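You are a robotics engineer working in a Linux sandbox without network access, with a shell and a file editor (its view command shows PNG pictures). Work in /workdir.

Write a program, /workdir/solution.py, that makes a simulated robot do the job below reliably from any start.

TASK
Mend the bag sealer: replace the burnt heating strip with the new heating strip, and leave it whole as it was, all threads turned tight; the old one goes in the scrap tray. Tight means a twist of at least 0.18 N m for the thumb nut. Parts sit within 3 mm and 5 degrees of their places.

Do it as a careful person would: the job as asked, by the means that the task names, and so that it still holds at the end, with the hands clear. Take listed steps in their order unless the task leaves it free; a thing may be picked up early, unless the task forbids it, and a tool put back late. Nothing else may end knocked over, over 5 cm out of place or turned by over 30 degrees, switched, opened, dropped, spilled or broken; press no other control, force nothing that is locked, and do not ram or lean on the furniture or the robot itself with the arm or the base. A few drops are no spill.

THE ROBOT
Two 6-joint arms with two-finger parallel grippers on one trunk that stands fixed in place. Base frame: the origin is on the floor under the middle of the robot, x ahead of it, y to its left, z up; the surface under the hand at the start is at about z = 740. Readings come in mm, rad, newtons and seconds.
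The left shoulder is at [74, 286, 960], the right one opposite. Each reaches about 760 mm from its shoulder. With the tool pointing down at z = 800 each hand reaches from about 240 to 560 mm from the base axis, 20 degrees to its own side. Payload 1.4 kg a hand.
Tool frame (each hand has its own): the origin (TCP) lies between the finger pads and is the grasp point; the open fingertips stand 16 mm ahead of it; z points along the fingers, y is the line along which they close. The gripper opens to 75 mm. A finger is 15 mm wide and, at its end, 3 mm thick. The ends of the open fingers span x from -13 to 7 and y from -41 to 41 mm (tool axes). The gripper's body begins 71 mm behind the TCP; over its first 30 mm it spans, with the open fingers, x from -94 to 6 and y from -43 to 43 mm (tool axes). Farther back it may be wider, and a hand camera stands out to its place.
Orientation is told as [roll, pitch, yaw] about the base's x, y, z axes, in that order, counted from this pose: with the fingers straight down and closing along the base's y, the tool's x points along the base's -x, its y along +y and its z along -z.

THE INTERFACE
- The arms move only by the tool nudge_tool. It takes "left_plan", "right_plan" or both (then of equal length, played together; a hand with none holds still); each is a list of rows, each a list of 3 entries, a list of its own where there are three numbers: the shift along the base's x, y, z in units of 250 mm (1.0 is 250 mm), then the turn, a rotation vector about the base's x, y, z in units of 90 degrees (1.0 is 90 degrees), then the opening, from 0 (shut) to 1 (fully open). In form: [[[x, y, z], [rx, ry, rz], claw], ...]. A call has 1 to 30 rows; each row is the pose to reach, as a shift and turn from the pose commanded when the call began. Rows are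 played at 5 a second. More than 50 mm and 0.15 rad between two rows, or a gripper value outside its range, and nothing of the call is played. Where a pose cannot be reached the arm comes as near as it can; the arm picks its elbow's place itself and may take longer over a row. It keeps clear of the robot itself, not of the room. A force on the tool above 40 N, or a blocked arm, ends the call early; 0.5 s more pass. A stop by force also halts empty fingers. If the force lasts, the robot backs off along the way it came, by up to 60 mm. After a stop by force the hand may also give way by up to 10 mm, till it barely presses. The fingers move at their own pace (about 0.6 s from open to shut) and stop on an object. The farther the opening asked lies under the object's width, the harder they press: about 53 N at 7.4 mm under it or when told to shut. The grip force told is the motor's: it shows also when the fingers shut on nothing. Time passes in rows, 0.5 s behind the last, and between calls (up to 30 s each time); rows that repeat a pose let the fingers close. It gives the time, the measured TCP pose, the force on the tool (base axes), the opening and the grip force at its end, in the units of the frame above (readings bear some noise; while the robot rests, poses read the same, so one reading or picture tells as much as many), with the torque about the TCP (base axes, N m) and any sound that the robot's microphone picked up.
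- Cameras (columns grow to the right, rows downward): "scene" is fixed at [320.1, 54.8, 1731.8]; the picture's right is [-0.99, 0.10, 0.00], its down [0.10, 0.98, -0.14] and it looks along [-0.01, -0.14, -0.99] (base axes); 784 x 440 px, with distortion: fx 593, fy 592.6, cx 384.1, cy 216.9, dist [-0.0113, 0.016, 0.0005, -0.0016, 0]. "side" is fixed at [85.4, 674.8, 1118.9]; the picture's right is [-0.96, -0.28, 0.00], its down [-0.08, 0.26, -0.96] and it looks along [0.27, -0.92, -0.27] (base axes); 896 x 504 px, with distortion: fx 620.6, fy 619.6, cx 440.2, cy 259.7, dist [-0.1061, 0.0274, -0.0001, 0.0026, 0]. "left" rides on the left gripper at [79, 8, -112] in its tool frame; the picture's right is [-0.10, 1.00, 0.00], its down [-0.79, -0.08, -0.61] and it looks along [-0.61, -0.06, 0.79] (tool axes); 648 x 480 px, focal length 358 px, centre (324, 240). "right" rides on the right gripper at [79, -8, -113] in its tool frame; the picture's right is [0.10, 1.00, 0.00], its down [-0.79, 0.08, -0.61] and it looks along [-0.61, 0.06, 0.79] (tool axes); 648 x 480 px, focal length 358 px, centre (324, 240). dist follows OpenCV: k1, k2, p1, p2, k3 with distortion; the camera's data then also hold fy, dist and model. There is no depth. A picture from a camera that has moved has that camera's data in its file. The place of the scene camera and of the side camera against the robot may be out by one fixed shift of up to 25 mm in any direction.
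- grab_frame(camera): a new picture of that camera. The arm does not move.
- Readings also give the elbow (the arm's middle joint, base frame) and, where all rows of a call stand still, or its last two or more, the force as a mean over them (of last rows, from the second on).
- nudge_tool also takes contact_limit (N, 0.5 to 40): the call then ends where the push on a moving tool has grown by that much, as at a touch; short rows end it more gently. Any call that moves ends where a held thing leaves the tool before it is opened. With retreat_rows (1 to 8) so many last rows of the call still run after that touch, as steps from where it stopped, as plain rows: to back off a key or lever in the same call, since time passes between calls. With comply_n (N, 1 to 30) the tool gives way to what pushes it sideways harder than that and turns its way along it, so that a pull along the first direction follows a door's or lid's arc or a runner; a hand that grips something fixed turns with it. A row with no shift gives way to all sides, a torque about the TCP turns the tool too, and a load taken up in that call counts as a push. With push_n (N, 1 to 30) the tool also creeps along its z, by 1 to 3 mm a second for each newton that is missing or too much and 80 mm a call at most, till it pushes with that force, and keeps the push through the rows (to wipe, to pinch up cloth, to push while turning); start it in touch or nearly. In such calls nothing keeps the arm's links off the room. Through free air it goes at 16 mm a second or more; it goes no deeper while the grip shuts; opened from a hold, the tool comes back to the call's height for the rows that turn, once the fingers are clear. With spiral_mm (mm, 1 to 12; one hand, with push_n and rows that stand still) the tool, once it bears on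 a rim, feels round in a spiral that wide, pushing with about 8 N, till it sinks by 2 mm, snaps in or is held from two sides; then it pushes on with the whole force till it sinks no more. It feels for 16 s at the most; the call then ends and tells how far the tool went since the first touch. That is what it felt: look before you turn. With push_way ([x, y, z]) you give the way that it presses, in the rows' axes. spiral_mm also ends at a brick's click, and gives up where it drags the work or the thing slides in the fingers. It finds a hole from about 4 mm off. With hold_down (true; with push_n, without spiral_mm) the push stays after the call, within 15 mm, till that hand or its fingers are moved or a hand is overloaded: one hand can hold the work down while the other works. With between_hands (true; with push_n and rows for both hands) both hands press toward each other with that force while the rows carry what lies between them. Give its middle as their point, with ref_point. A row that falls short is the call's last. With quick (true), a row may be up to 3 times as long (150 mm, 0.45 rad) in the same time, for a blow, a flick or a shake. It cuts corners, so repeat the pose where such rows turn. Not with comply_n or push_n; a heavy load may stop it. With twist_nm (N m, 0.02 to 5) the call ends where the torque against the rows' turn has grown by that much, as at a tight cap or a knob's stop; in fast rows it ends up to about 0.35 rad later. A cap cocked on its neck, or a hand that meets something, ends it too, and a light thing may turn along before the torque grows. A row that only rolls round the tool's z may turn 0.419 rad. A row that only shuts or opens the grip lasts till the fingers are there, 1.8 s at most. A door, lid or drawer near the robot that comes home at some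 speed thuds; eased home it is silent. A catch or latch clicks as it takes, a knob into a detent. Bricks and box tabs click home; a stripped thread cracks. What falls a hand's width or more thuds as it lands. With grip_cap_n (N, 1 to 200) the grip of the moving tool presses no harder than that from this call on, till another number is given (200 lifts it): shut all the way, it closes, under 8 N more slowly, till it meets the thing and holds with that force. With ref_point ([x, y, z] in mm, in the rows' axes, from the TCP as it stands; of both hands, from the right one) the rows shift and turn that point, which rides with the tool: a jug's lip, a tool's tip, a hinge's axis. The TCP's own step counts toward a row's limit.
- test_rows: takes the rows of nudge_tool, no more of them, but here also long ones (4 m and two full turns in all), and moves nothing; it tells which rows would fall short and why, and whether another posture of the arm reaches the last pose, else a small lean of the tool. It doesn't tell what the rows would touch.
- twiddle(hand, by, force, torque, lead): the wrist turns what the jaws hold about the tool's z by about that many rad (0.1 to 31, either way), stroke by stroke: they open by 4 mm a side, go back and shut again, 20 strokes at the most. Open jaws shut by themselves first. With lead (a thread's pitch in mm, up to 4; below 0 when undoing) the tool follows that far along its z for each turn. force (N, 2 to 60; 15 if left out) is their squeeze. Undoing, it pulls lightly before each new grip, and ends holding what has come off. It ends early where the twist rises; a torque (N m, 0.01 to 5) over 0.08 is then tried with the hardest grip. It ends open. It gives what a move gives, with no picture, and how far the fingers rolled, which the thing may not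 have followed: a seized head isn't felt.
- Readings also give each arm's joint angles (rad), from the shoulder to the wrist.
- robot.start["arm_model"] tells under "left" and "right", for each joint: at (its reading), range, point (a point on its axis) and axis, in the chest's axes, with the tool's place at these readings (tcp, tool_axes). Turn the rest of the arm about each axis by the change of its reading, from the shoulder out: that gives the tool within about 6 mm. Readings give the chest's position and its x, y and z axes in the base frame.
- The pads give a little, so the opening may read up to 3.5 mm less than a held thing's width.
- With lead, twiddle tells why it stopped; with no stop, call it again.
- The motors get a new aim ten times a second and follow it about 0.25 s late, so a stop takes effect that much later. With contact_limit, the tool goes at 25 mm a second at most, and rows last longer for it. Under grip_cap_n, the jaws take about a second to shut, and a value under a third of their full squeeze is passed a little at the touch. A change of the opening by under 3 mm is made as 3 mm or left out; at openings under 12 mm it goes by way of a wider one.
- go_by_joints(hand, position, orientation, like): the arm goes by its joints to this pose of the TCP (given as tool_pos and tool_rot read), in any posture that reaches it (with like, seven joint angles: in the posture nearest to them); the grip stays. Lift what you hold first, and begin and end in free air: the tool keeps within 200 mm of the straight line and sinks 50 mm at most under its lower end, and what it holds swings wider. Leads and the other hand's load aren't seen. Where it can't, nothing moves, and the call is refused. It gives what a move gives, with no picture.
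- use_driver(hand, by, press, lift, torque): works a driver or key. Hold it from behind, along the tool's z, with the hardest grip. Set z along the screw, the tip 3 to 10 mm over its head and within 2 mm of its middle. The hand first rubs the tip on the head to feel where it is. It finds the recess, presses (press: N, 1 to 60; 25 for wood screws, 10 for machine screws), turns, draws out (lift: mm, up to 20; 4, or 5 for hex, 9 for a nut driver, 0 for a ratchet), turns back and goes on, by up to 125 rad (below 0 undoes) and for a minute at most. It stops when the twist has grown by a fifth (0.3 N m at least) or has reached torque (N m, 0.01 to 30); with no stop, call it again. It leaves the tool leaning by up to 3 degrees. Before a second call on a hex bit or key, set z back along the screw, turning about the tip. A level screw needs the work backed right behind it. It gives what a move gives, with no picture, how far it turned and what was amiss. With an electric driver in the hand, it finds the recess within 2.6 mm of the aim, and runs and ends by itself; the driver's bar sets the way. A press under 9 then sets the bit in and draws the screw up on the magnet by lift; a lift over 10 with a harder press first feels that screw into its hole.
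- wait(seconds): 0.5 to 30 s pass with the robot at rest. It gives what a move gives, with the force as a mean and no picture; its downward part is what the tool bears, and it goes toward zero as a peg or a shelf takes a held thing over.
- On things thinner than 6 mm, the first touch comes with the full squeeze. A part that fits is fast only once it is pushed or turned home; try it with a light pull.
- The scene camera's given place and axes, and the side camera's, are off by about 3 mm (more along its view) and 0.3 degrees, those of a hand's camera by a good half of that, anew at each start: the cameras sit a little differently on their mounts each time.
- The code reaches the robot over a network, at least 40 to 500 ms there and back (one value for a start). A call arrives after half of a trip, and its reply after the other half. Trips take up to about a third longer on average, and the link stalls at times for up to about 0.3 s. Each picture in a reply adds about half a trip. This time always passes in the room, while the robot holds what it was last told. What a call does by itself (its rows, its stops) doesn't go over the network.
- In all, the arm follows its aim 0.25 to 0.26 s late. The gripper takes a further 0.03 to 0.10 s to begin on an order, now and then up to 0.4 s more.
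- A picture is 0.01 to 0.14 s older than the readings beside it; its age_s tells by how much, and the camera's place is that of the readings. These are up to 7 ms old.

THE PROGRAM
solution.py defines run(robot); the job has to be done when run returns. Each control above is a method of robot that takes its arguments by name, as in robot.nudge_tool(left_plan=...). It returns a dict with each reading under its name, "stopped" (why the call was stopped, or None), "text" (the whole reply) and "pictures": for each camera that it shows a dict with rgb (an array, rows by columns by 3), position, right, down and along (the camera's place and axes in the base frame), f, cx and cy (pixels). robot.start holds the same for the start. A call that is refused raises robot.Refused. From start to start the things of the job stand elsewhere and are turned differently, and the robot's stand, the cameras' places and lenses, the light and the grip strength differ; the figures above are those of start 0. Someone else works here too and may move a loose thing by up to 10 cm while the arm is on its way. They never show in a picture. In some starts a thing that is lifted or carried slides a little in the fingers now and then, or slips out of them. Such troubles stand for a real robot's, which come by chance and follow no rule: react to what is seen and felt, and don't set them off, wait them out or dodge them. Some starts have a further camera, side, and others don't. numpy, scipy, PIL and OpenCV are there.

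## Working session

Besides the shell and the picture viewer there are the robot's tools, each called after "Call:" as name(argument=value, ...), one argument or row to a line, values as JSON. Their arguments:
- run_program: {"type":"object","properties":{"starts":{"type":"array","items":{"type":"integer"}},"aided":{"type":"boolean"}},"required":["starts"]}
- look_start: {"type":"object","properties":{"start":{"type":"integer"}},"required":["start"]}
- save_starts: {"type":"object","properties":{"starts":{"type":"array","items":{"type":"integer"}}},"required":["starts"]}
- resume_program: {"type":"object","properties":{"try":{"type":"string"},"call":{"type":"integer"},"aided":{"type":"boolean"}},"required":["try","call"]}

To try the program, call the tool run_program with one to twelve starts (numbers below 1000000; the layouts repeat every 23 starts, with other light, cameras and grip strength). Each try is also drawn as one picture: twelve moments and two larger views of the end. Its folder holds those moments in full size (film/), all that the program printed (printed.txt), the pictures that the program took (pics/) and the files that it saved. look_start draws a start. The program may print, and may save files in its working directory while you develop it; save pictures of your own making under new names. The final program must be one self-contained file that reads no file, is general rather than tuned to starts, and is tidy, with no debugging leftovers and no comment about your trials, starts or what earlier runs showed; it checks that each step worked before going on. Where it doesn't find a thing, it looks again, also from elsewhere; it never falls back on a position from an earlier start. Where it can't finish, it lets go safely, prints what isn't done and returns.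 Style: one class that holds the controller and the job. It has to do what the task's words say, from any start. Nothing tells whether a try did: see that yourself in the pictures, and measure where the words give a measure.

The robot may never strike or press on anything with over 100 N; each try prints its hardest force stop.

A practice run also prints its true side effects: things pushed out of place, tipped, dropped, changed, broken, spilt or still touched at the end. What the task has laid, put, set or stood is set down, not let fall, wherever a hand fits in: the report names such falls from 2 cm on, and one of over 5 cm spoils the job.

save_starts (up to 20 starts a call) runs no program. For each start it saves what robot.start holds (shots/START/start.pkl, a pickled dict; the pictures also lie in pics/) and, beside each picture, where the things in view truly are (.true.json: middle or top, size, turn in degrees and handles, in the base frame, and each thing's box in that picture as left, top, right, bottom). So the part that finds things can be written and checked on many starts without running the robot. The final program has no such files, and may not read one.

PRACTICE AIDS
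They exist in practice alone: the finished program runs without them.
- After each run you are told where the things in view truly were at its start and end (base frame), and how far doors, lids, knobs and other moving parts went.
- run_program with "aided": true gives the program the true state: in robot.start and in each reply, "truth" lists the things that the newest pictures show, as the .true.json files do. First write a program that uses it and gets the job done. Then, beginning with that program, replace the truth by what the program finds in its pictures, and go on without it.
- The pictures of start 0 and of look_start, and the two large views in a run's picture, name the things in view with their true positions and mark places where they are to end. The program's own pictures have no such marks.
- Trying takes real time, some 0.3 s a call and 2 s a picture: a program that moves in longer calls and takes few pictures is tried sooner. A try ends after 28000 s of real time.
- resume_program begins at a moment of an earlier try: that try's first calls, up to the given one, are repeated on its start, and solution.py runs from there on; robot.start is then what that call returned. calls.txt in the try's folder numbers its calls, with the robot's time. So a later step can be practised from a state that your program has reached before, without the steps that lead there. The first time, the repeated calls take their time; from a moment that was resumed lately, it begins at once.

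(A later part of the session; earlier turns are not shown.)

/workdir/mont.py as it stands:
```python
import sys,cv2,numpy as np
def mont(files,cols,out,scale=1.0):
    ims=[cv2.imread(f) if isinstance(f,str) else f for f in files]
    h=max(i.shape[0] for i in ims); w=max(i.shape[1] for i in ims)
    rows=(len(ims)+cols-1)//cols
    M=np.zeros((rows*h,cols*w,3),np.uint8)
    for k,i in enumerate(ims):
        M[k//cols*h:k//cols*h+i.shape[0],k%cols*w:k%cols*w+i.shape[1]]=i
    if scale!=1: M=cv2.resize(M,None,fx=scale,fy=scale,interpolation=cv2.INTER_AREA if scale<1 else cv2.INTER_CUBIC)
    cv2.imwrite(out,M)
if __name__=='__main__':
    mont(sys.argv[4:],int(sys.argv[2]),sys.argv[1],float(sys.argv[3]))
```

Call:
run_program(
  starts=[4,9,10,6,14,1],
  aided=true,
)

```text
start 4: the program ran to its end; ended at 741 s after 347 calls; force stops 0; side effects: none; picture: runs/021_start4/film.png
truly, at the start (base frame, mm): bag sealer middle [442.0, -47.0, 803.0], turned -97.0 degrees; new heating strip middle [243.0, -80.0, 748.0], turned 88.0 degrees; strip cover middle [450.0, -20.0, 823.0], turned -97.0 degrees; thumb nut middle [463.0, 87.0, 836.0], turned -97.0 degrees; thumb nut middle [436.0, -127.0, 836.0], turned -97.0 degrees; scrap tray top [344.0, 268.0, 744.0], turned 178.0 degrees; sealer arm middle [410.0, -319.0, 958.0], turned to 140.0 degrees (shut 0.0, open 140.0); spares tray middle [248.0, -53.0, 748.0], turned -90.0 degrees; scrap tray middle [344.0, 268.0, 748.0], turned 178.0 degrees
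truly, at the end (base frame, mm): bag sealer middle [442.0, -47.0, 803.0], turned -98.0 degrees; new heating strip middle [450.0, -21.0, 821.0], turned 82.0 degrees; strip cover middle [451.0, -21.0, 823.0], turned -98.0 degrees; thumb nut middle [464.0, 87.0, 836.0], turned -154.0 degrees; thumb nut middle [436.0, -127.0, 841.0], turned -40.0 degrees; burnt heating strip middle [357.0, 263.0, 748.0], turned -2.0 degrees; scrap tray top [344.0, 269.0, 744.0], turned 178.0 degrees; sealer arm middle [410.0, -320.0, 958.0], turned to 140.0 degrees (shut 0.0, open 140.0); scrap tray middle [344.0, 269.0, 748.0], turned 178.0 degrees; spares tray middle [248.0, -53.0, 748.0], turned -90.0 degrees
truly, parts that move: sealer arm turns from 0 (shut) to 140 (open) degrees: 140 at the start, 140 to 140 on the way, 140 at the end
Setback: the rear nut slipped out of the fingers.
Setback: no free way for the right hand.
Setback: the rear nut isn't where it was.
Setback: no free way for the right hand.
Setback: no free way for the right hand.
Setback: no free way for the right hand.
Setback: no free way for the right hand.
Setback: no free way for the right hand.
Not done: screw the rear nut on.
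cpu 59

start 9: the program ran to its end; ended at 73 s after 44 calls; force stops 0; side effects: none; picture: runs/021_start9/film.png
truly, at the start (base frame, mm): bag sealer middle [434.0, -133.0, 803.0], turned -99.0 degrees; new heating strip middle [178.0, -143.0, 744.0], turned 90.0 degrees; strip cover middle [443.0, -106.0, 823.0], turned -99.0 degrees; thumb nut middle [460.0, 0.0, 836.0], turned -99.0 degrees; thumb nut middle [425.0, -213.0, 836.0], turned -99.0 degrees; scrap tray top [326.0, 144.0, 744.0], turned -178.0 degrees; spares tray middle [271.0, -161.0, 748.0], turned -92.0 degrees; sealer arm middle [394.0, -405.0, 958.0], turned to 140.0 degrees (shut 0.0, open 140.0); scrap tray middle [326.0, 144.0, 748.0], turned -178.0 degrees; bag sealer leaflet middle [676.0, -97.0, 873.0], turned -81.0 degrees
truly, at the end (base frame, mm): bag sealer middle [434.0, -133.0, 803.0], turned -99.0 degrees; new heating strip middle [178.0, -143.0, 744.0], turned 90.0 degrees; strip cover middle [443.0, -106.0, 823.0], turned -99.0 degrees; thumb nut middle [460.0, 0.0, 836.0], turned -99.0 degrees; thumb nut middle [425.0, -213.0, 836.0], turned -99.0 degrees; scrap tray top [326.0, 144.0, 744.0], turned -178.0 degrees; sealer arm middle [394.0, -405.0, 958.0], turned to 140.0 degrees (shut 0.0, open 140.0); spares tray middle [271.0, -161.0, 748.0], turned -92.0 degrees; scrap tray middle [326.0, 144.0, 748.0], turned -178.0 degrees
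truly, parts that move: sealer arm turns from 0 (shut) to 140 (open) degrees: 140 at the start, 140 to 140 on the way, 140 at the end
Setback: no place to put the new strip down.
Setback: no place to put the new strip down.
Setback: no place to put the new strip down.
Setback: no place to put the new strip down.
Setback: no place to put the new strip down.
Setback: no place to put the new strip down.
Setback: no place to put the new strip down.
Setback: no place to put the new strip down.
Not done: lay the new strip ready; take the front nut off; take the rear nut off; take the cover off; lay the burnt strip in the scrap tray; fit the new strip; fit the strip cover; screw the front nut on; screw the rear nut on.
cpu 33

start 10: the program ran to its end; ended at 525 s after 259 calls; force stops 0; side effects: none; picture: runs/021_start10/film.png
truly, at the start (base frame, mm): bag sealer middle [485.0, -179.0, 803.0], turned -87.0 degrees; new heating strip middle [309.0, -178.0, 748.0], turned 107.0 degrees; strip cover middle [488.0, -151.0, 823.0], turned -87.0 degrees; thumb nut middle [482.0, -43.0, 836.0], turned -87.0 degrees; thumb nut middle [493.0, -259.0, 836.0], turned -87.0 degrees; burnt heating strip middle [488.0, -151.0, 821.0], turned -87.0 degrees; scrap tray top [379.0, 182.0, 744.0], turned 171.0 degrees; spares tray middle [307.0, -145.0, 748.0], turned -93.0 degrees; sealer arm middle [503.0, -453.0, 958.0], turned to 140.0 degrees (shut 0.0, open 140.0); scrap tray middle [379.0, 182.0, 748.0], turned 171.0 degrees
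truly, at the end (base frame, mm): bag sealer middle [485.0, -179.0, 803.0], turned -87.0 degrees; new heating strip middle [488.0, -150.0, 821.0], turned 93.0 degrees; strip cover middle [488.0, -150.0, 823.0], turned -87.0 degrees; thumb nut middle [482.0, -43.0, 841.0], turned -123.0 degrees; thumb nut middle [394.0, -245.0, 747.0], turned -90.0 degrees; burnt heating strip middle [389.0, 181.0, 748.0], turned 169.0 degrees; scrap tray top [379.0, 182.0, 744.0], turned 171.0 degrees; sealer arm middle [503.0, -452.0, 958.0], turned to 140.0 degrees (shut 0.0, open 140.0); spares tray middle [307.0, -145.0, 748.0], turned -93.0 degrees; scrap tray middle [379.0, 182.0, 748.0], turned 171.0 degrees
truly, parts that move: sealer arm turns from 0 (shut) to 140 (open) degrees: 140 at the start, 140 to 140 on the way, 140 at the end
Setback: the front nut slipped out of the fingers.
Setback: no place to put the front nut down.
Setback: no place to put the front nut down.
Setback: no place to put the front nut down.
Setback: no place to put the front nut down.
Setback: no place to put the front nut down.
Setback: no place to put the front nut down.
Setback: no place to put the front nut down.
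Not done: screw the front nut on; screw the rear nut on.
cpu 53

start 6: the program ran to its end; ended at 1238 s after 589 calls; force stops 0; side effects: none; picture: runs/021_start6/film.png
truly, at the start (base frame, mm): bag sealer middle [460.0, -120.0, 803.0], turned -104.0 degrees; new heating strip middle [254.0, -145.0, 748.0], turned 95.0 degrees; strip cover middle [471.0, -94.0, 823.0], turned -104.0 degrees; thumb nut middle [497.0, 11.0, 836.0], turned -104.0 degrees; thumb nut middle [445.0, -199.0, 836.0], turned -104.0 degrees; burnt heating strip middle [471.0, -94.0, 821.0], turned -104.0 degrees; scrap tray top [438.0, 143.0, 744.0], turned -180.0 degrees; sealer arm middle [397.0, -387.0, 958.0], turned to 140.0 degrees (shut 0.0, open 140.0); spares tray middle [281.0, -122.0, 748.0], turned -84.0 degrees; scrap tray middle [438.0, 143.0, 748.0], turned -180.0 degrees; bag sealer leaflet middle [722.0, -174.0, 873.0], turned -100.0 degrees
truly, at the end (base frame, mm): bag sealer middle [460.0, -120.0, 803.0], turned -104.0 degrees; new heating strip middle [471.0, -93.0, 821.0], turned 76.0 degrees; strip cover middle [471.0, -94.0, 823.0], turned -104.0 degrees; thumb nut middle [496.0, 11.0, 836.0], turned -107.0 degrees; thumb nut middle [237.0, -332.0, 747.0], turned -165.0 degrees; burnt heating strip middle [427.0, 123.0, 748.0], turned -178.0 degrees; scrap tray top [438.0, 143.0, 744.0], turned -180.0 degrees; sealer arm middle [398.0, -387.0, 958.0], turned to 140.0 degrees (shut 0.0, open 140.0); spares tray middle [281.0, -122.0, 748.0], turned -84.0 degrees; scrap tray middle [438.0, 143.0, 748.0], turned -180.0 degrees
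truly, parts that move: sealer arm turns from 0 (shut) to 140 (open) degrees: 140 at the start, 140 to 140 on the way, 140 at the end
Setback: something is under the burnt strip.
Setback: the burnt strip isn't where it was.
Setback: the left arm was stopped on its way.
Setback: the thread doesn't take the rear nut.
Setback: the thread doesn't take the rear nut.
Setback: the fingers don't get around the rear nut.
Setback: the fingers don't get around the rear nut.
Setback: the fingers don't get around the rear nut.
Setback: the fingers don't get around the rear nut.
Setback: the fingers don't get around the rear nut.
Setback: the fingers don't get around the rear nut.
Not done: screw the rear nut on.
cpu 85

start 14: the program ran to its end; ended at 886 s after 424 calls; force stops 0; side effects: none; picture: runs/021_start14/film.png
truly, at the start (base frame, mm): bag sealer middle [502.0, -123.0, 803.0], turned -110.0 degrees; new heating strip middle [325.0, -65.0, 748.0], turned -87.0 degrees; strip cover middle [516.0, -98.0, 823.0], turned -110.0 degrees; thumb nut middle [553.0, 3.0, 836.0], turned -110.0 degrees; thumb nut middle [478.0, -200.0, 836.0], turned -110.0 degrees; scrap tray top [406.0, 271.0, 744.0], turned 169.0 degrees; sealer arm middle [410.0, -382.0, 958.0], turned to 140.0 degrees (shut 0.0, open 140.0); spares tray middle [320.0, -65.0, 748.0], turned -87.0 degrees; scrap tray middle [406.0, 271.0, 748.0], turned 169.0 degrees
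truly, at the end (base frame, mm): bag sealer middle [489.0, -121.0, 803.0], turned -105.0 degrees; new heating strip middle [499.0, -95.0, 821.0], turned -105.0 degrees; strip cover middle [504.0, -95.0, 832.0], turned -105.0 degrees; thumb nut middle [423.0, 98.0, 747.0], turned -78.0 degrees; thumb nut middle [259.0, -274.0, 747.0], turned -68.0 degrees; burnt heating strip middle [407.0, 269.0, 748.0], turned 168.0 degrees; scrap tray top [406.0, 271.0, 744.0], turned 169.0 degrees; sealer arm middle [421.0, -387.0, 958.0], turned to 140.0 degrees (shut 0.0, open 140.0); scrap tray middle [406.0, 271.0, 748.0], turned 169.0 degrees; spares tray middle [320.0, -65.0, 748.0], turned -87.0 degrees
truly, parts that move: sealer arm turns from 0 (shut) to 140 (open) degrees: 140 at the start, 140 to 140 on the way, 140 at the end
Setback: the right arm was stopped on its way.
Setback: the fingers don't get around the burnt strip.
Setback: the strip cover isn't down on both studs.
Setback: the strip cover isn't where it was.
Setback: the strip cover isn't to be seen.
Setback: the strip cover isn't to be seen.
Setback: the strip cover isn't to be seen.
Setback: the strip cover isn't to be seen.
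Setback: the strip cover isn't to be seen.
Setback: the strip cover isn't to be seen.
Not done: fit the strip cover; screw the front nut on; screw the rear nut on.
cpu 107

start 1: the program ran to its end; ended at 1013 s after 539 calls; force stops 0; side effects: none; picture: runs/021_start1/film.png
truly, at the start (base frame, mm): bag sealer middle [468.0, -73.0, 803.0], turned -99.0 degrees; new heating strip middle [283.0, -43.0, 748.0], turned 107.0 degrees; strip cover middle [476.0, -46.0, 823.0], turned -99.0 degrees; thumb nut middle [493.0, 60.0, 836.0], turned -99.0 degrees; thumb nut middle [460.0, -153.0, 836.0], turned -99.0 degrees; scrap tray top [383.0, 282.0, 744.0], turned -174.0 degrees; sealer arm middle [431.0, -345.0, 958.0], turned to 140.0 degrees (shut 0.0, open 140.0); spares tray middle [295.0, -78.0, 748.0], turned -86.0 degrees; scrap tray middle [383.0, 282.0, 748.0], turned -174.0 degrees; bag sealer leaflet middle [723.0, -102.0, 873.0], turned -79.0 degrees
truly, at the end (base frame, mm): bag sealer middle [468.0, -73.0, 803.0], turned -98.0 degrees; new heating strip middle [476.0, -47.0, 821.0], turned 82.0 degrees; strip cover middle [475.0, -46.0, 823.0], turned -98.0 degrees; thumb nut middle [492.0, 61.0, 836.0], turned 135.0 degrees; thumb nut middle [461.0, -153.0, 841.0], turned 35.0 degrees; burnt heating strip middle [387.0, 279.0, 748.0], turned 6.0 degrees; scrap tray top [383.0, 282.0, 744.0], turned -174.0 degrees; sealer arm middle [432.0, -345.0, 958.0], turned to 140.0 degrees (shut 0.0, open 140.0); scrap tray middle [383.0, 282.0, 748.0], turned -174.0 degrees; spares tray middle [295.0, -78.0, 748.0], turned -86.0 degrees
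truly, parts that move: sealer arm turns from 0 (shut) to 140 (open) degrees: 140 at the start, 140 to 140 on the way, 140 at the end
Setback: the rear nut doesn't go onto its stud.
Setback: the rear nut doesn't go onto its stud.
Setback: the rear nut slipped out of the fingers.
Setback: the rear nut isn't where it was.
Setback: the rear nut isn't where it was.
Setback: the rear nut isn't where it was.
Setback: the rear nut isn't where it was.
Setback: the rear nut isn't where it was.
Not done: screw the rear nut on.
cpu 79
```

```bash
cd /workdir; cat > lg.sh <<'E'
#!/bin/bash
# lg.sh run pattern-from nlines [filter]
awk -v s="$2" '{n=$2; sub("#","",n); if (n+0>=s+0) print}' runs/$1/log.txt | grep -vE "${4:-NOTHING}" | sed -E 's/ +/ /g; s/sd \[.*//; s/\.0([],])/\1/g' | cut -c1-${W:-190} | head -$3
E
chmod +x lg.sh; grep -nE "SETBACK|> screw_on|> start_nut" runs/021_start4/log.txt | cut -c1-100; ./lg.sh 021_start4 140 400 "nudge|locate|held|CHECK|> " | head -120
```

```text
362: 477.7 #219 > screw_on front
376: 490.3 #226 > start_nut front
461: 627.8 #275 > screw_on rear
477: 645.9 #284 > start_nut rear
503: 660.7 #293 !! SETBACK start_nut the rear nut slipped out of the fingers
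523: 672.8 #302 > screw_on rear
529: 675.6 #303 !! SETBACK approach no free way for the right hand
544: 675.6 #306 > screw_on rear
555: 685.6 #308 !! SETBACK approach the rear nut isn't where it was
575: 699.3 #317 > screw_on rear
582: 703.4 #319 !! SETBACK approach no free way for the right hand
597: 709.9 #325 > screw_on rear
603: 712.7 #326 !! SETBACK approach no free way for the right hand
619: 719.1 #332 > screw_on rear
625: 721.8 #333 !! SETBACK approach no free way for the right hand
642: 728.6 #339 > screw_on rear
648: 731.3 #340 !! SETBACK approach no free way for the right hand
666: 738.2 #346 > screw_on rear
672: 740.9 #347 !! SETBACK approach no free way for the right hand
 388.0 #164 above [ 0.7 3.17 -22.97] 0.0
 389.7 #166 above [ 0.44 1.7 -24.4 ] 0.0
 391.5 #168 above [ 0.08 1.88 -24.42] -0.0
 393.2 #170 above [ -1. 1.13 -27.97] 0.0
 398.1 #172 down 0.8 [ -0.05 0.44 -14.33]
 398.1 #172 astray -0.03 0.0
 403.9 #174 both [ 0.09 -0.65 8.17 -0.29 1.27 -0.08]
 416.9 #181 seated 0.92 [ 0.52 0.29 -0.95]
 436.2 #192 above [ 1.45 0.58 -14.75] 0.0
 437.7 #194 above [ -0.51 0.51 -14.69] -0.0
 442.5 #196 down 0.8 [ 0.44 1.26 -12.82]
 445.8 #198 down 2.5 [ 0.25 1.66 -12.67]
 447.8 #200 above [ -0.58 1.55 -17.03] 0.01
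 449.4 #202 above [ 0.26 1.95 -18.84] -0.0
 450.9 #204 above [ -1.41 0.8 -18.66] -0.0
 452.5 #206 above [ -1.41 0.24 -18.96] -0.01
 457.3 #208 down 0.8 [-0.16 -0.95 -2.62]
 457.3 #208 astray 0.3 0.0
 458.8 #210 astray 0.11 0.24
 464.4 #212 both [ 2.02 -0.86 0.82 -0.11 1.73 -0.46]
 477.7 #219 seated 0.94 [1.05 0.96 0.34]
 477.7 #219 plan left lean 15.0 -96.94 40.57
 495.3 #230 above [ -0.26 0.5 -15.14] 0.0
 500.0 #232 down 0.8 [-0.01 0.28 -6.39]
 515.9 #238 stroke 4.59 None 0.02 -0.3 50.8
 522.8 #240 stroke 4.28 None 0.01 -0.69 50.4
 529.7 #242 stroke 3.98 None 0.07 -1.11 50.4
 536.6 #244 stroke 3.67 None -0.04 -0.86 50.2
 543.5 #246 stroke 3.37 None 0.07 -0.73 50.0
 550.4 #248 stroke 3.06 None -0.02 -1.1 50.0
 557.4 #250 stroke 2.76 None 0.04 -0.45 50.0
 564.7 #252 stroke 2.45 None -0.01 -1.1 50.8
 571.6 #254 stroke 2.14 None 0.02 -0.31 49.9
 578.9 #256 stroke 1.84 None 0.05 -1.12 50.4
 585.8 #258 stroke 1.53 None 0.0 -0.66 50.0
 592.8 #260 stroke 1.23 None 0.05 -0.78 50.8
 599.7 #262 stroke 0.92 None 0.05 -0.65 49.9
 606.6 #264 stroke 0.62 None 0.06 -0.61 50.2
 613.9 #266 stroke 0.31 stopped in row 12 (left hand): the torque grew by the amount asked; the commanded pose is now the measured one -0.14 -0.0 50.5
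 618.9 #268 step 0.14 -1.49 50.6
 620.1 #269 step 0.19 -1.56 50.3
 621.4 #270 step 0.32 -2.12 50.5
 622.6 #271 step 0.21 -2.29 50.3
 623.9 #272 step 0.4 -2.65 50.5
 627.8 #275 plan right lean 0.0 -30.19 104.81
 651.7 #288 above [ -0.98 0.3 -19.11] 0.0
 653.2 #290 above [ -0.44 0.74 -16.34] -0.0
 657.9 #292 down 0.8 [-1.44 -1.52 -2.95]
 660.7 #293 !! SETBACK start_nut the rear nut slipped out of the fingers
 672.8 #302 shift [10.92 -5.57 5.77] mount [-0.94 -1.72 0.41] [1.81 0.13 0.3 ] {'spares': '[248. -56. 744.] [ 0. 0. 90.]', 'scrap': '[344. 264. 744.] [ 0. 0. 178.]', 'old': '[355.9 258.6 753
 672.8 #302 plan right lean 15.0 -55.77 49.23
 675.6 #303 !! SETBACK approach no free way for the right hand
 675.6 #306 shift [10.92 -5.57 5.77] mount [-0.94 -1.72 0.41] [1.81 0.13 0.3 ] {'spares': '[248. -56. 744.] [ 0. 0. 90.]', 'scrap': '[340. 264. 744.] [ 0. 0. 178.]', 'old': '[356.1 258.6 753
 675.6 #306 plan right lean 15.0 -55.77 49.23
 675.6 #306 spot right [255. -65. 758.] [ 0. 0. 75.3] cpu 0.57
 685.6 #308 !! SETBACK approach the rear nut isn't where it was
 699.3 #317 shift [10.92 -5.57 5.77] mount [-0.94 -1.72 0.41] [1.81 0.13 0.3 ] {'spares': '[248. -56. 744.] [ 0. 0. 90.]', 'scrap': '[344. 264. 744.] [ 0. 0. 178.]', 'old': '[356. 258.5 753.
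 699.3 #317 plan right lean 15.0 -55.77 49.23
 703.4 #319 !! SETBACK approach no free way for the right hand
 709.9 #325 shift [10.92 -5.57 5.77] mount [-0.94 -1.72 0.41] [1.81 0.13 0.3 ] {'spares': '[248. -60. 744.] [ 0. 0. 90.]', 'scrap': '[344. 264. 744.] [ 0. 0. 178.]', 'old': '[356. 258.5 753.
 709.9 #325 plan right lean 15.0 -55.77 49.23
 712.7 #326 !! SETBACK approach no free way for the right hand
 719.1 #332 shift [10.92 -5.57 5.77] mount [-0.94 -1.72 0.41] [1.81 0.13 0.3 ] {'spares': '[248. -60. 744.] [ 0. 0. 90.]', 'scrap': '[344. 264. 744.] [ 0. 0. 178.]', 'old': '[356. 258.5 753.
 719.1 #332 plan right lean 15.0 -55.77 49.23
 721.8 #333 !! SETBACK approach no free way for the right hand
 728.6 #339 shift [10.92 -5.57 5.77] mount [-0.94 -1.72 0.41] [1.81 0.13 0.3 ] {'spares': '[248. -56. 744.] [ 0. 0. 90.]', 'scrap': '[344. 264. 744.] [ 0. 0. 178.]', 'old': '[356. 258.6 753.
 728.6 #339 plan right lean 15.0 -55.77 49.23
 731.3 #340 !! SETBACK approach no free way for the right hand
 738.2 #346 shift [10.92 -5.57 5.77] mount [-0.94 -1.72 0.41] [1.81 0.13 0.3 ] {'spares': '[248. -56. 744.] [ 0. 0. 90.]', 'scrap': '[344. 264. 744.] [ 0. 0. 178.]', 'old': '[356. 258.5 753.
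 738.2 #346 plan right lean 15.0 -55.77 49.23
 740.9 #347 !! SETBACK approach no free way for the right hand
```

```bash
cd /workdir && W=230 ./lg.sh 021_start4 276 36 "CHECK"; echo; grep -n "SETBACK" runs/021_start10/log.txt | head -1;  grep -n "SETBACK" runs/021_start1/log.txt | head -3
```

```text
 631.4 #276 nudge l n13 d[-223.7 314.4 117.8] r[-6.1 11.5 -0.4] -> [235.8, 401.8, 992] F[-0.6, 0.4, 0.2] M[-0.01, 0, 0] w37.4 0N 
 636.9 #277 nudge r n22 d[ 283.6 190. -175.6] r[ 0.8 4. -55.9] -> [522.7, -143, 821] F[1.1, 0.3, 0.5] M[0.03, 0.06, 0] w45.4 0N 
 637.9 #278 nudge r n2 d[ 5.9 1.2 -30.3] r[-0.2 0.3 -0.2] -> [527.2, -142.1, 787.7] F[-1.1, 0.1, -0.8] M[-0.01, 0.01, 0.01] w45.4 0N 
 637.9 #279 locate 100 nut_model span 8 share 0.9 chg [-0.22 1.83 -1.33 -0.09 -0.33 0. ] 
 639.2 #280 nudge r n2 d[ 2.3 1.4 -8.4] r[-0.1 -0.7 0.1] -> [531.7, -140.2, 782] F[-2.3, -1, -0.2] M[0.01, 0.01, 0] w37.4 0N 
 640.2 #281 nudge r n2 d[-0.8 -0.2 -0.8] r[-0. 0.6 0. ] -> [531.1, -140.4, 781] F[-1, -0.7, 1] M[-0.02, 0, 0.01] w37.4 0N 
 642.1 #282 nudge r n6 d[ -0.4 -0.1 -19.3] r[0.1 0.2 0. ] {'contact_limit': 15} -> [530.6, -141.7, 761.5] F[-3.1, -0.9, 0] M[-0.05, 0, 0.01] w37.4 0N 
 643.5 #283 nudge r n3 d[ 0. -0. -0.] r[ 0. -0. -0.] -> [530.7, -140.8, 760.9] F[0.1, 0.2, 1.9] M[-0.03, 0.03, 0.01] w23.5 51N 
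 643.5 #283 > lift
 645.9 #284 nudge r n8 d[ 0.7 -0.2 27.5] r[-0.1 0.2 -0.1] -> [529.4, -140.6, 784.9] F[-3.6, -0.4, 0.2] M[-0.05, 0, -0.01] w23.5 51N 
 645.9 #284 > start_nut rear
 650.0 #285 nudge r n16 d[-94.3 15.1 90.5] r[ 1.2 -4. 80.7] -> [435.3, -126.9, 873.9] F[-1.4, -1.2, -1.4] M[0.01, -0.01, 0.01] w23.5 51N 
 650.0 #286 locate 101 nut_model span 3.0 share 0.86 chg [-1.48 0.01 0.11 -0.23 -0.64 -0. ] 
 650.0 #286 locate 102 nut_model span 12 share 0.86 chg [-1.6 -0.02 0.34 -0.37 -0.83 -0. ] 
 650.0 #286 held [4.1 0. 5.5] [-180. 0.7 179.9]
 650.0 #286 locate 103 sealer_model span 8 share 0.78 chg [-0.3 1.64 6.39 3.71 1.73 -0.3 ] 
 650.0 #286 > onto_stud
 651.7 #287 nudge r n3 d[ 1.7 2.3 -4.8] r[-0.4 0.7 0.5] -> [438.1, -124.6, 873.8] F[-0.1, -1.1, -0.7] M[-0.01, -0.05, 0] w23.5 51N 
 651.7 #288 locate 104 nut_model span 3.0 share 0.85 chg [-1.49 -0.02 0.14 -0.28 -0.9 -0. ] 
 651.7 #288 locate 105 nut_model span 12 share 0.85 chg [-1.62 -0.04 0.4 -0.39 -1.14 -0. ] 
 651.7 #288 held [4.2 0. 5.4] [180. 0.9 179.9]
 651.7 #288 locate 106 sealer_model span 8 share 0.74 chg [-0.59 1.51 5.95 3.33 1.45 -0.28] 
 651.7 #288 above [ -0.98 0.3 -19.11] 0.0
 653.2 #289 nudge r n2 d[-0.1 0.4 -2.5] r[-0.4 1.1 0.3] -> [437.7, -125, 870.5] F[-0.4, 0, -0.5] M[0.05, 0.02, -0.06] w23.5 51N 
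 653.2 #290 locate 107 nut_model span 3.0 share 0.79 chg [-1.49 -0. 0.16 -0.18 -1.06 -0. ] 
 653.2 #290 locate 108 nut_model span 12 share 0.81 chg [-1.72 -0.03 0.56 -0.26 -1.21 -0. ] 
 653.2 #290 held [4.2 0. 5.4] [-179.9 1.1 179.9]
 653.2 #290 locate 109 sealer_model span 8 share 0.76 chg [-0.88 1.42 5.26 2.94 1.3 -0.22] 
 653.2 #290 above [ -0.44 0.74 -16.34] -0.0
 657.9 #291 nudge r n18 d[ -0.1 0.3 -15.3] r[-0.2 0.6 -0.1] -> [438.8, -123, 856.6] F[1.1, -0.6, 0.3] M[-0.02, 0, 0.01] w23.5 51N 
 657.9 #292 locate 110 nut_model span 3.0 share 0.75 chg [-1.55 0.07 0.25 0.05 -0.78 -0. ] 
 657.9 #292 locate 111 nut_model span 12 share 0.75 chg [-1.86 -0.01 0.76 -0.15 -0.89 -0. ] 
 657.9 #292 held [4.2 0.1 5.3] [-179.7 0.8 179.9]
 657.9 #292 locate 112 sealer_model span 8 share 0.8 chg [-0.96 1.17 4.54 2.46 1.16 -0.33] 
 657.9 #292 down 0.8 [-1.44 -1.52 -2.95]
 660.7 #293 nudge r n9 d[-5.7 1.8 -2.6] r[ 2.8 -3.2 80.1] {'quick': True} -> [439.2, -106.7, 852.1] F[0.4, -0.9, -0.2] M[0, -0.03, 0.02] w0.0 34N ['stopped in row 7 (right hand): the held thing left the tool; the commanded pose is

388: 493.3 #235 !! SETBACK start_nut the front nut slipped out of the fingers
653: 720.8 #348 !! SETBACK onto_stud the rear nut doesn't go onto its stud
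871: 828.3 #431 !! SETBACK onto_stud the rear nut doesn't go onto its stud
980: 895.2 #477 !! SETBACK start_nut the rear nut slipped out of the fingers
```

```bash
cd /workdir && W=230 ./lg.sh 021_start10 224 22 "CHECK|held|locate"; echo; W=230 ./lg.sh 021_start1 318 30 "CHECK|held|span 12|nudge";  python mont.py v/a.png 3 0.8 runs/021_start4/fit{103,110,112}.jpg $(ls runs/021_start1/fit*.jpg | sed -n '112p;115p;118p')
```

```text
 479.1 #224 nudge r n9 d[ 1.8 1.9 28.4] r[ 0.1 -0.2 0. ] -> [406.3, 13.5, 783.9] F[-1.6, -1.7, -0.1] M[-0.01, 0, 0.02] w24.2 54N 
 479.1 #224 > start_nut front
 481.4 #225 nudge r n8 d[ 75.6 -54.6 92.2] r[ 0.5 -0.8 -10.4] -> [483.2, -38.6, 881.2] F[-1.5, -1.6, -0.3] M[-0.02, -0.03, -0.03] w24.2 54N 
 481.4 #226 > onto_stud
 483.3 #227 nudge r n5 d[ 0. -0.3 -17.1] r[-0.9 1.3 -0.4] -> [482.2, -40.1, 866.1] F[-0.3, -1.5, -0.4] M[0.01, 0.02, 0.03] w24.2 54N 
 483.3 #228 above [ 0.97 -0.32 -15.06] 0.0
 484.6 #229 nudge r n2 d[ 0.4 -0.8 -0.2] r[-0.3 -0.2 0.1] -> [483.8, -41.6, 863.5] F[-3.4, -2.3, -0.9] M[0, -0.05, -0.01] w24.2 54N 
 484.6 #230 above [ 0.16 1.41 -13.51] 0.0
 486.0 #231 nudge r n2 d[ 0.5 0.7 -0.4] r[-0.1 0.1 0.1] -> [484.1, -39.9, 863.8] F[-3, -2.1, -0.6] M[0, -0.02, -0.01] w24.2 54N 
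 486.0 #232 above [ -0.87 0.28 -13.51] 0.0
 490.5 #233 nudge r n18 d[ -0.6 0.5 -13.6] r[0.1 0. 0. ] -> [483.3, -40.5, 855.1] F[-0.8, 0.4, 2.8] M[0.02, 0.05, 0.02] w24.2 54N 
 490.5 #234 down 0.8 [-0.08 1.28 -4.98]
 493.3 #235 !! SETBACK start_nut the front nut slipped out of the fingers
 493.3 #235 > regroup
 493.3 #235 > regroup
 494.6 #236 nudge r n3 d[-0. 0. -0.] r[-0. -0. -0.] -> [484.6, -25.8, 857.2] F[-0.8, -0.6, -0.6] M[0.04, -0.01, -0.01] w10.0 0N 
 496.0 #237 nudge r n4 d[-1.3 -1.8 26.8] r[-0.4 0.2 -0.2] -> [481.7, -29.5, 880.2] F[0.2, -0.6, -0.9] M[0.02, -0.02, -0.01] w10.0 0N 
 496.0 #237 > find_things
 499.6 #238 nudge r n15 d[-242.6 -311.9 112.7] r[-12. 13.3 -96.6] -> [241.4, -339.9, 996.1] F[0.1, 0.4, -1.1] M[-0.02, -0.01, 0.03] w10.0 0N 
 499.6 #241 shift [-2.38 -4.5 7.45] mount [ 0.81 -0.34 -0.29] [-1.14 0.04 -1.01] {'spares': '[ 308. -140. 744.] [ 0. 0. 86.]', 'scrap': '[376. 188. 744.] [ 0. 0. 170.]', 'old': '[373.2 187.4 753. ] [ 0. 0. 169.4]', 'rear': '[ 394.
 499.6 #241 > screw_on front
 499.6 #241 > plan_turning front

 683.2 #318 locate 134 nut_model span 3.0 share 0.76 chg [-0.23 0.02 0.36 0.02 -3.18 -0. ] 
 683.2 #318 locate 136 sealer_model span 8 share 0.78 chg [-0.34 -1.04 -2.33 -0.38 -0.72 0.18] 
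 683.2 #318 above [ 3.35 0.53 -13.14] -0.0
 684.6 #320 locate 137 nut_model span 3.0 share 0.75 chg [-0.23 0.03 0.36 0.07 -3.04 0. ] 
 684.6 #320 locate 139 sealer_model span 8 share 0.78 chg [-0.11 -1.17 -2.16 -0.4 -0.76 0.17] 
 684.6 #320 above [ 3.35 0.63 -13.21] -0.0
 689.3 #322 locate 140 nut_model span 3.0 share 0.75 chg [-0.25 0.01 0.37 0.09 -3.26 0. ] 
 689.3 #322 locate 142 sealer_model span 8 share 0.77 chg [ 0.62 -0.98 -2.28 -0.46 -0.47 0.22] 
 689.3 #322 down 0.8 [ 3.43 0.6 -11.6 ]
 692.5 #324 locate 143 nut_model span 3.0 share 0.76 chg [-0.22 0.02 0.34 0.02 -3.2 0. ] 
 692.5 #324 locate 145 sealer_model span 8 share 0.75 chg [ 0.4 -0.75 -1.76 -0.34 -0.52 0.14] 
 692.5 #324 down 3.5 [ 3.3 0.53 -11.26]
 694.4 #326 locate 146 nut_model span 3.0 share 0.76 chg [-0.4 0. 0.47 0.02 -3.12 -0. ] 
 694.4 #326 locate 148 sealer_model span 8 share 0.8 chg [ 0.22 -0.35 -1.31 -0.33 -0.54 0.18] 
 694.4 #326 above [ 2.91 0.58 -14.07] 0.0
 695.9 #328 locate 149 nut_model span 3.0 share 0.73 chg [-0.3 0.02 0.45 0. -3.25 -0. ] 
 695.9 #328 locate 151 sealer_model span 8 share 0.76 chg [ 0.04 -0.88 -1.47 -0.44 -0.6 0.16] 
 695.9 #328 above [ 3.38 0.87 -12.97] 0.0
 697.3 #330 locate 152 nut_model span 3.0 share 0.76 chg [-0.31 0.03 0.45 0. -2.94 0. ] 
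 697.3 #330 locate 154 sealer_model span 8 share 0.76 chg [ 0.12 -0.6 -1.49 -0.25 -0.48 0.11] 
 697.3 #330 above [ 3.16 0.87 -12.87] -0.0
 698.8 #332 locate 155 nut_model span 3.0 share 0.77 chg [-0.3 0.03 0.36 0.12 -3.06 0. ] 
 698.8 #332 locate 157 sealer_model span 8 share 0.8 chg [ 0.52 -0.66 -1.45 -0.39 -0.46 0.18] 
 698.8 #332 above [ 3.4 0.75 -12.13] 0.0
 703.4 #334 locate 158 nut_model span 3.0 share 0.76 chg [-0.2 0. 0.31 -0.06 -3.11 -0. ] 
 703.4 #334 locate 160 sealer_model span 8 share 0.76 chg [ 0.41 -1.02 -1.97 -0.39 -0.35 0.14] 
 703.4 #334 down 0.8 [ 3.28 0.7 -11.69]
 706.7 #336 locate 161 nut_model span 3.0 share 0.75 chg [-0.13 0.03 0.25 0.04 -3.11 -0. ] 
 706.7 #336 locate 163 sealer_model span 8 share 0.77 chg [ 0.08 -0.44 -1.22 -0.08 -0.17 0.04] 
 706.7 #336 down 4.0 [ 2.84 0.61 -10.94]
```

View /workdir/v/a.png

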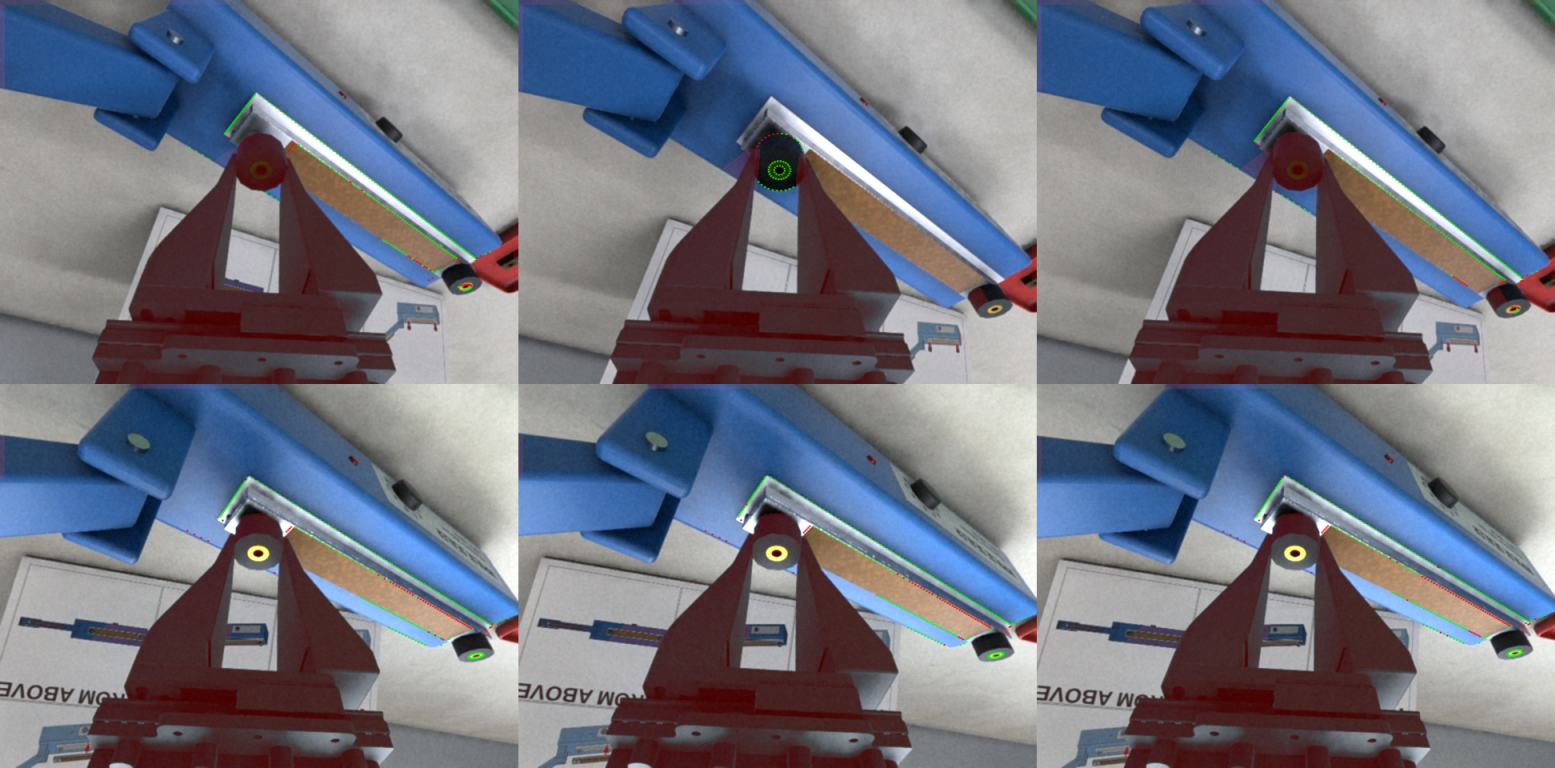

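```bash
cd /workdir && grep -nE "SETBACK" runs/021_start14/log.txt runs/021_start6/log.txt | cut -c1-130 | head -24; n=$(grep -m1 SETBACK runs/021_start14/log.txt | awk '{print substr($2,2)}'); W=260 ./lg.sh 021_start14 $((n-12)) 30 "CHECK|held"
```

```text
runs/021_start14/log.txt:187: 391.6 #148 !! SETBACK put the right arm was stopped on its way
runs/021_start14/log.txt:260: 465.8 #190 !! SETBACK approach the fingers don't get around the burnt strip
runs/021_start14/log.txt:439: 613.7 #271 !! SETBACK check_seat the strip cover isn't down on both studs
runs/021_start14/log.txt:459: 625.1 #277 !! SETBACK approach the strip cover isn't where it was
runs/021_start14/log.txt:480: 670.1 #303 !! SETBACK find_things the strip cover isn't to be seen
runs/021_start14/log.txt:499: 712.1 #327 !! SETBACK find_things the strip cover isn't to be seen
runs/021_start14/log.txt:518: 754.6 #351 !! SETBACK find_things the strip cover isn't to be seen
runs/021_start14/log.txt:537: 797.4 #375 !! SETBACK find_things the strip cover isn't to be seen
runs/021_start14/log.txt:556: 839.5 #399 !! SETBACK find_things the strip cover isn't to be seen
runs/021_start14/log.txt:575: 881.7 #423 !! SETBACK find_things the strip cover isn't to be seen
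runs/021_start6/log.txt:208: 423.4 #164 !! SETBACK put something is under the burnt strip
runs/021_start6/log.txt:252: 464.1 #184 !! SETBACK approach the burnt strip isn't where it was
runs/021_start6/log.txt:471: 642.8 #277 !! SETBACK approach the left arm was stopped on its way
runs/021_start6/log.txt:743: 937.6 #407 !! SETBACK start_nut the thread doesn't take the rear nut
runs/021_start6/log.txt:953:1085.0 #494 !! SETBACK start_nut the thread doesn't take the rear nut
runs/021_start6/log.txt:996:1123.0 #518 !! SETBACK approach the fingers don't get around the rear nut
runs/021_start6/log.txt:1023:1143.8 #531 !! SETBACK approach the fingers don't get around the rear nut
runs/021_start6/log.txt:1051:1165.6 #545 !! SETBACK approach the fingers don't get around the rear nut
runs/021_start6/log.txt:1078:1186.3 #558 !! SETBACK approach the fingers don't get around the rear nut
runs/021_start6/log.txt:1106:1208.5 #572 !! SETBACK approach the fingers don't get around the rear nut
runs/021_start6/log.txt:1134:1231.4 #586 !! SETBACK approach the fingers don't get around the rear nut
 365.6 #136 locate 17 nut_model span 3.0 share 0.84 chg [ 0.3 0.16 -0.31 0.31 -0.94 0. ] 
 365.6 #136 locate 18 nut_model span 12 share 0.84 chg [ 0.43 0.2 -0.46 0.56 -1.23 0. ] 
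 367.5 #137 nudge r n3 d[ -0.1 1.2 -16.7] r[-0.4 1. 0.1] -> [256.8, -275, 775.1] F[0.7, 0.1, -0.1] M[-0.03, 0.01, 0] w23.6 51N 
 369.3 #138 nudge r n5 d[ 0.6 0.4 -15.2] r[-0. 0. -0.] {'contact_limit': 15} -> [259.4, -273.3, 760.4] F[0.9, -0.4, 0.3] M[0, 0.07, -0.04] w23.6 51N 
 370.5 #139 nudge r n2 d[1.5 0.9 0.4] r[ 0. -0.1 -0. ] -> [260.3, -272.8, 760.1] F[-1.3, 0.2, 0.1] M[-0.03, 0.01, 0.01] w23.6 50N 
 372.1 #140 nudge r n3 d[ 0. 0. -0.] r[ 0. 0. -0.] -> [260.4, -272.7, 760.1] F[-0.7, 0.1, -0.1] M[0.02, 0.02, -0.04] w36.8 0N 
 373.6 #141 nudge r n4 d[ 1. 0.6 28.1] r[-0.1 -0. 0.1] -> [258.5, -272.1, 783.6] F[0, 0.2, 0] M[-0.02, -0.02, 0.01] w36.8 0N 
 373.6 #141 > park cover
 373.6 #141 > way_to_park cover
 373.6 #141 spot right [ 300. -380. 751.] [ 0. 0. 69.3] cpu 0.66
 373.6 #141 > approach cover
 378.0 #142 nudge r n14 d[234.1 113.3 76.8] r[ 0.7 -1.5 62.4] -> [495.9, -157.9, 865.8] F[-0.7, 0, 0.2] M[0.01, -0.05, 0.02] w39.6 0N 
 378.0 #143 locate 19 sealer_model span 8 share 0.88 chg [-0.57 1.14 0.84 -0.08 0.1 0.36] 
 380.0 #144 nudge r n3 d[ -3.8 -1.1 -14.8] r[-0.6 0.7 0.6] -> [491.8, -159.3, 850.2] F[0.7, -0.2, -0.3] M[-0.01, 0, 0] w31.6 0N 
 381.8 #145 nudge r n5 d[ 0.2 0.2 -15.6] r[ 0.1 -0.6 -0. ] {'contact_limit': 15} -> [491.1, -158.3, 835] F[-1, -0.9, -0.4] M[-0.01, 0, 0.02] w31.6 0N 
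 383.3 #146 nudge r n3 d[-0. 0. -0.] r[ 0. 0. -0.] -> [492.5, -159.4, 834.9] F[0.5, 0.3, 0.3] M[-0.07, 0, -0.03] w23.4 52N 
 383.3 #146 > lift
 386.5 #147 nudge r n12 d[ 0.2 -0.4 41.9] r[-0.2 -0.1 0. ] -> [491.2, -160.2, 868.2] F[1.2, -0.6, -0.7] M[-0.01, -0.01, -0.03] w23.4 52N 
 386.5 #147 > put
 391.6 #148 nudge r n21 d[-209.5 -280.4 -85.2] r[ 0.7 -1.2 -0.4] -> [340.5, -461.8, 870.4] F[-0.1, 0.7, 0.3] M[-0.04, -0.02, -0.02] w23.4 52N ['the right forearm leant on something, up to 35 N', 'stops so far: 1', 'stopped in row 21 (right hand): the arm was b
 391.6 #148 !! SETBACK put the right arm was stopped on its way
 391.6 #148 > regroup
 391.6 #148 > regroup
 393.9 #149 nudge r n8 d[-0.1 0.1 28.2] r[ 0. 0. -0.] -> [330.5, -458.7, 891.2] F[0.2, -0.3, -1.8] M[-0.06, -0.01, 0] w23.4 52N ['stops so far: 1']
 399.0 #150 nudge r n19 d[-95.2 120.8 99.1] r[ 11.6 8.8 -69.4] -> [235.8, -338.4, 993.8] F[0.2, 0, -1] M[-0.03, 0.06, 0] w23.4 52N ['stops so far: 1']
 399.0 #153 locate 20 sealer_model span 10 share 0.68 chg [-1.66 1.03 -0.21 -0.01 -0.01 -0.85] 
 399.0 #153 > set_aside
 399.0 #153 > way_to_park cover
 399.0 #153 spot right [ 300. -380. 751.] [ 0. 0. 69.5] cpu 0.93
 399.0 #153 > put
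```

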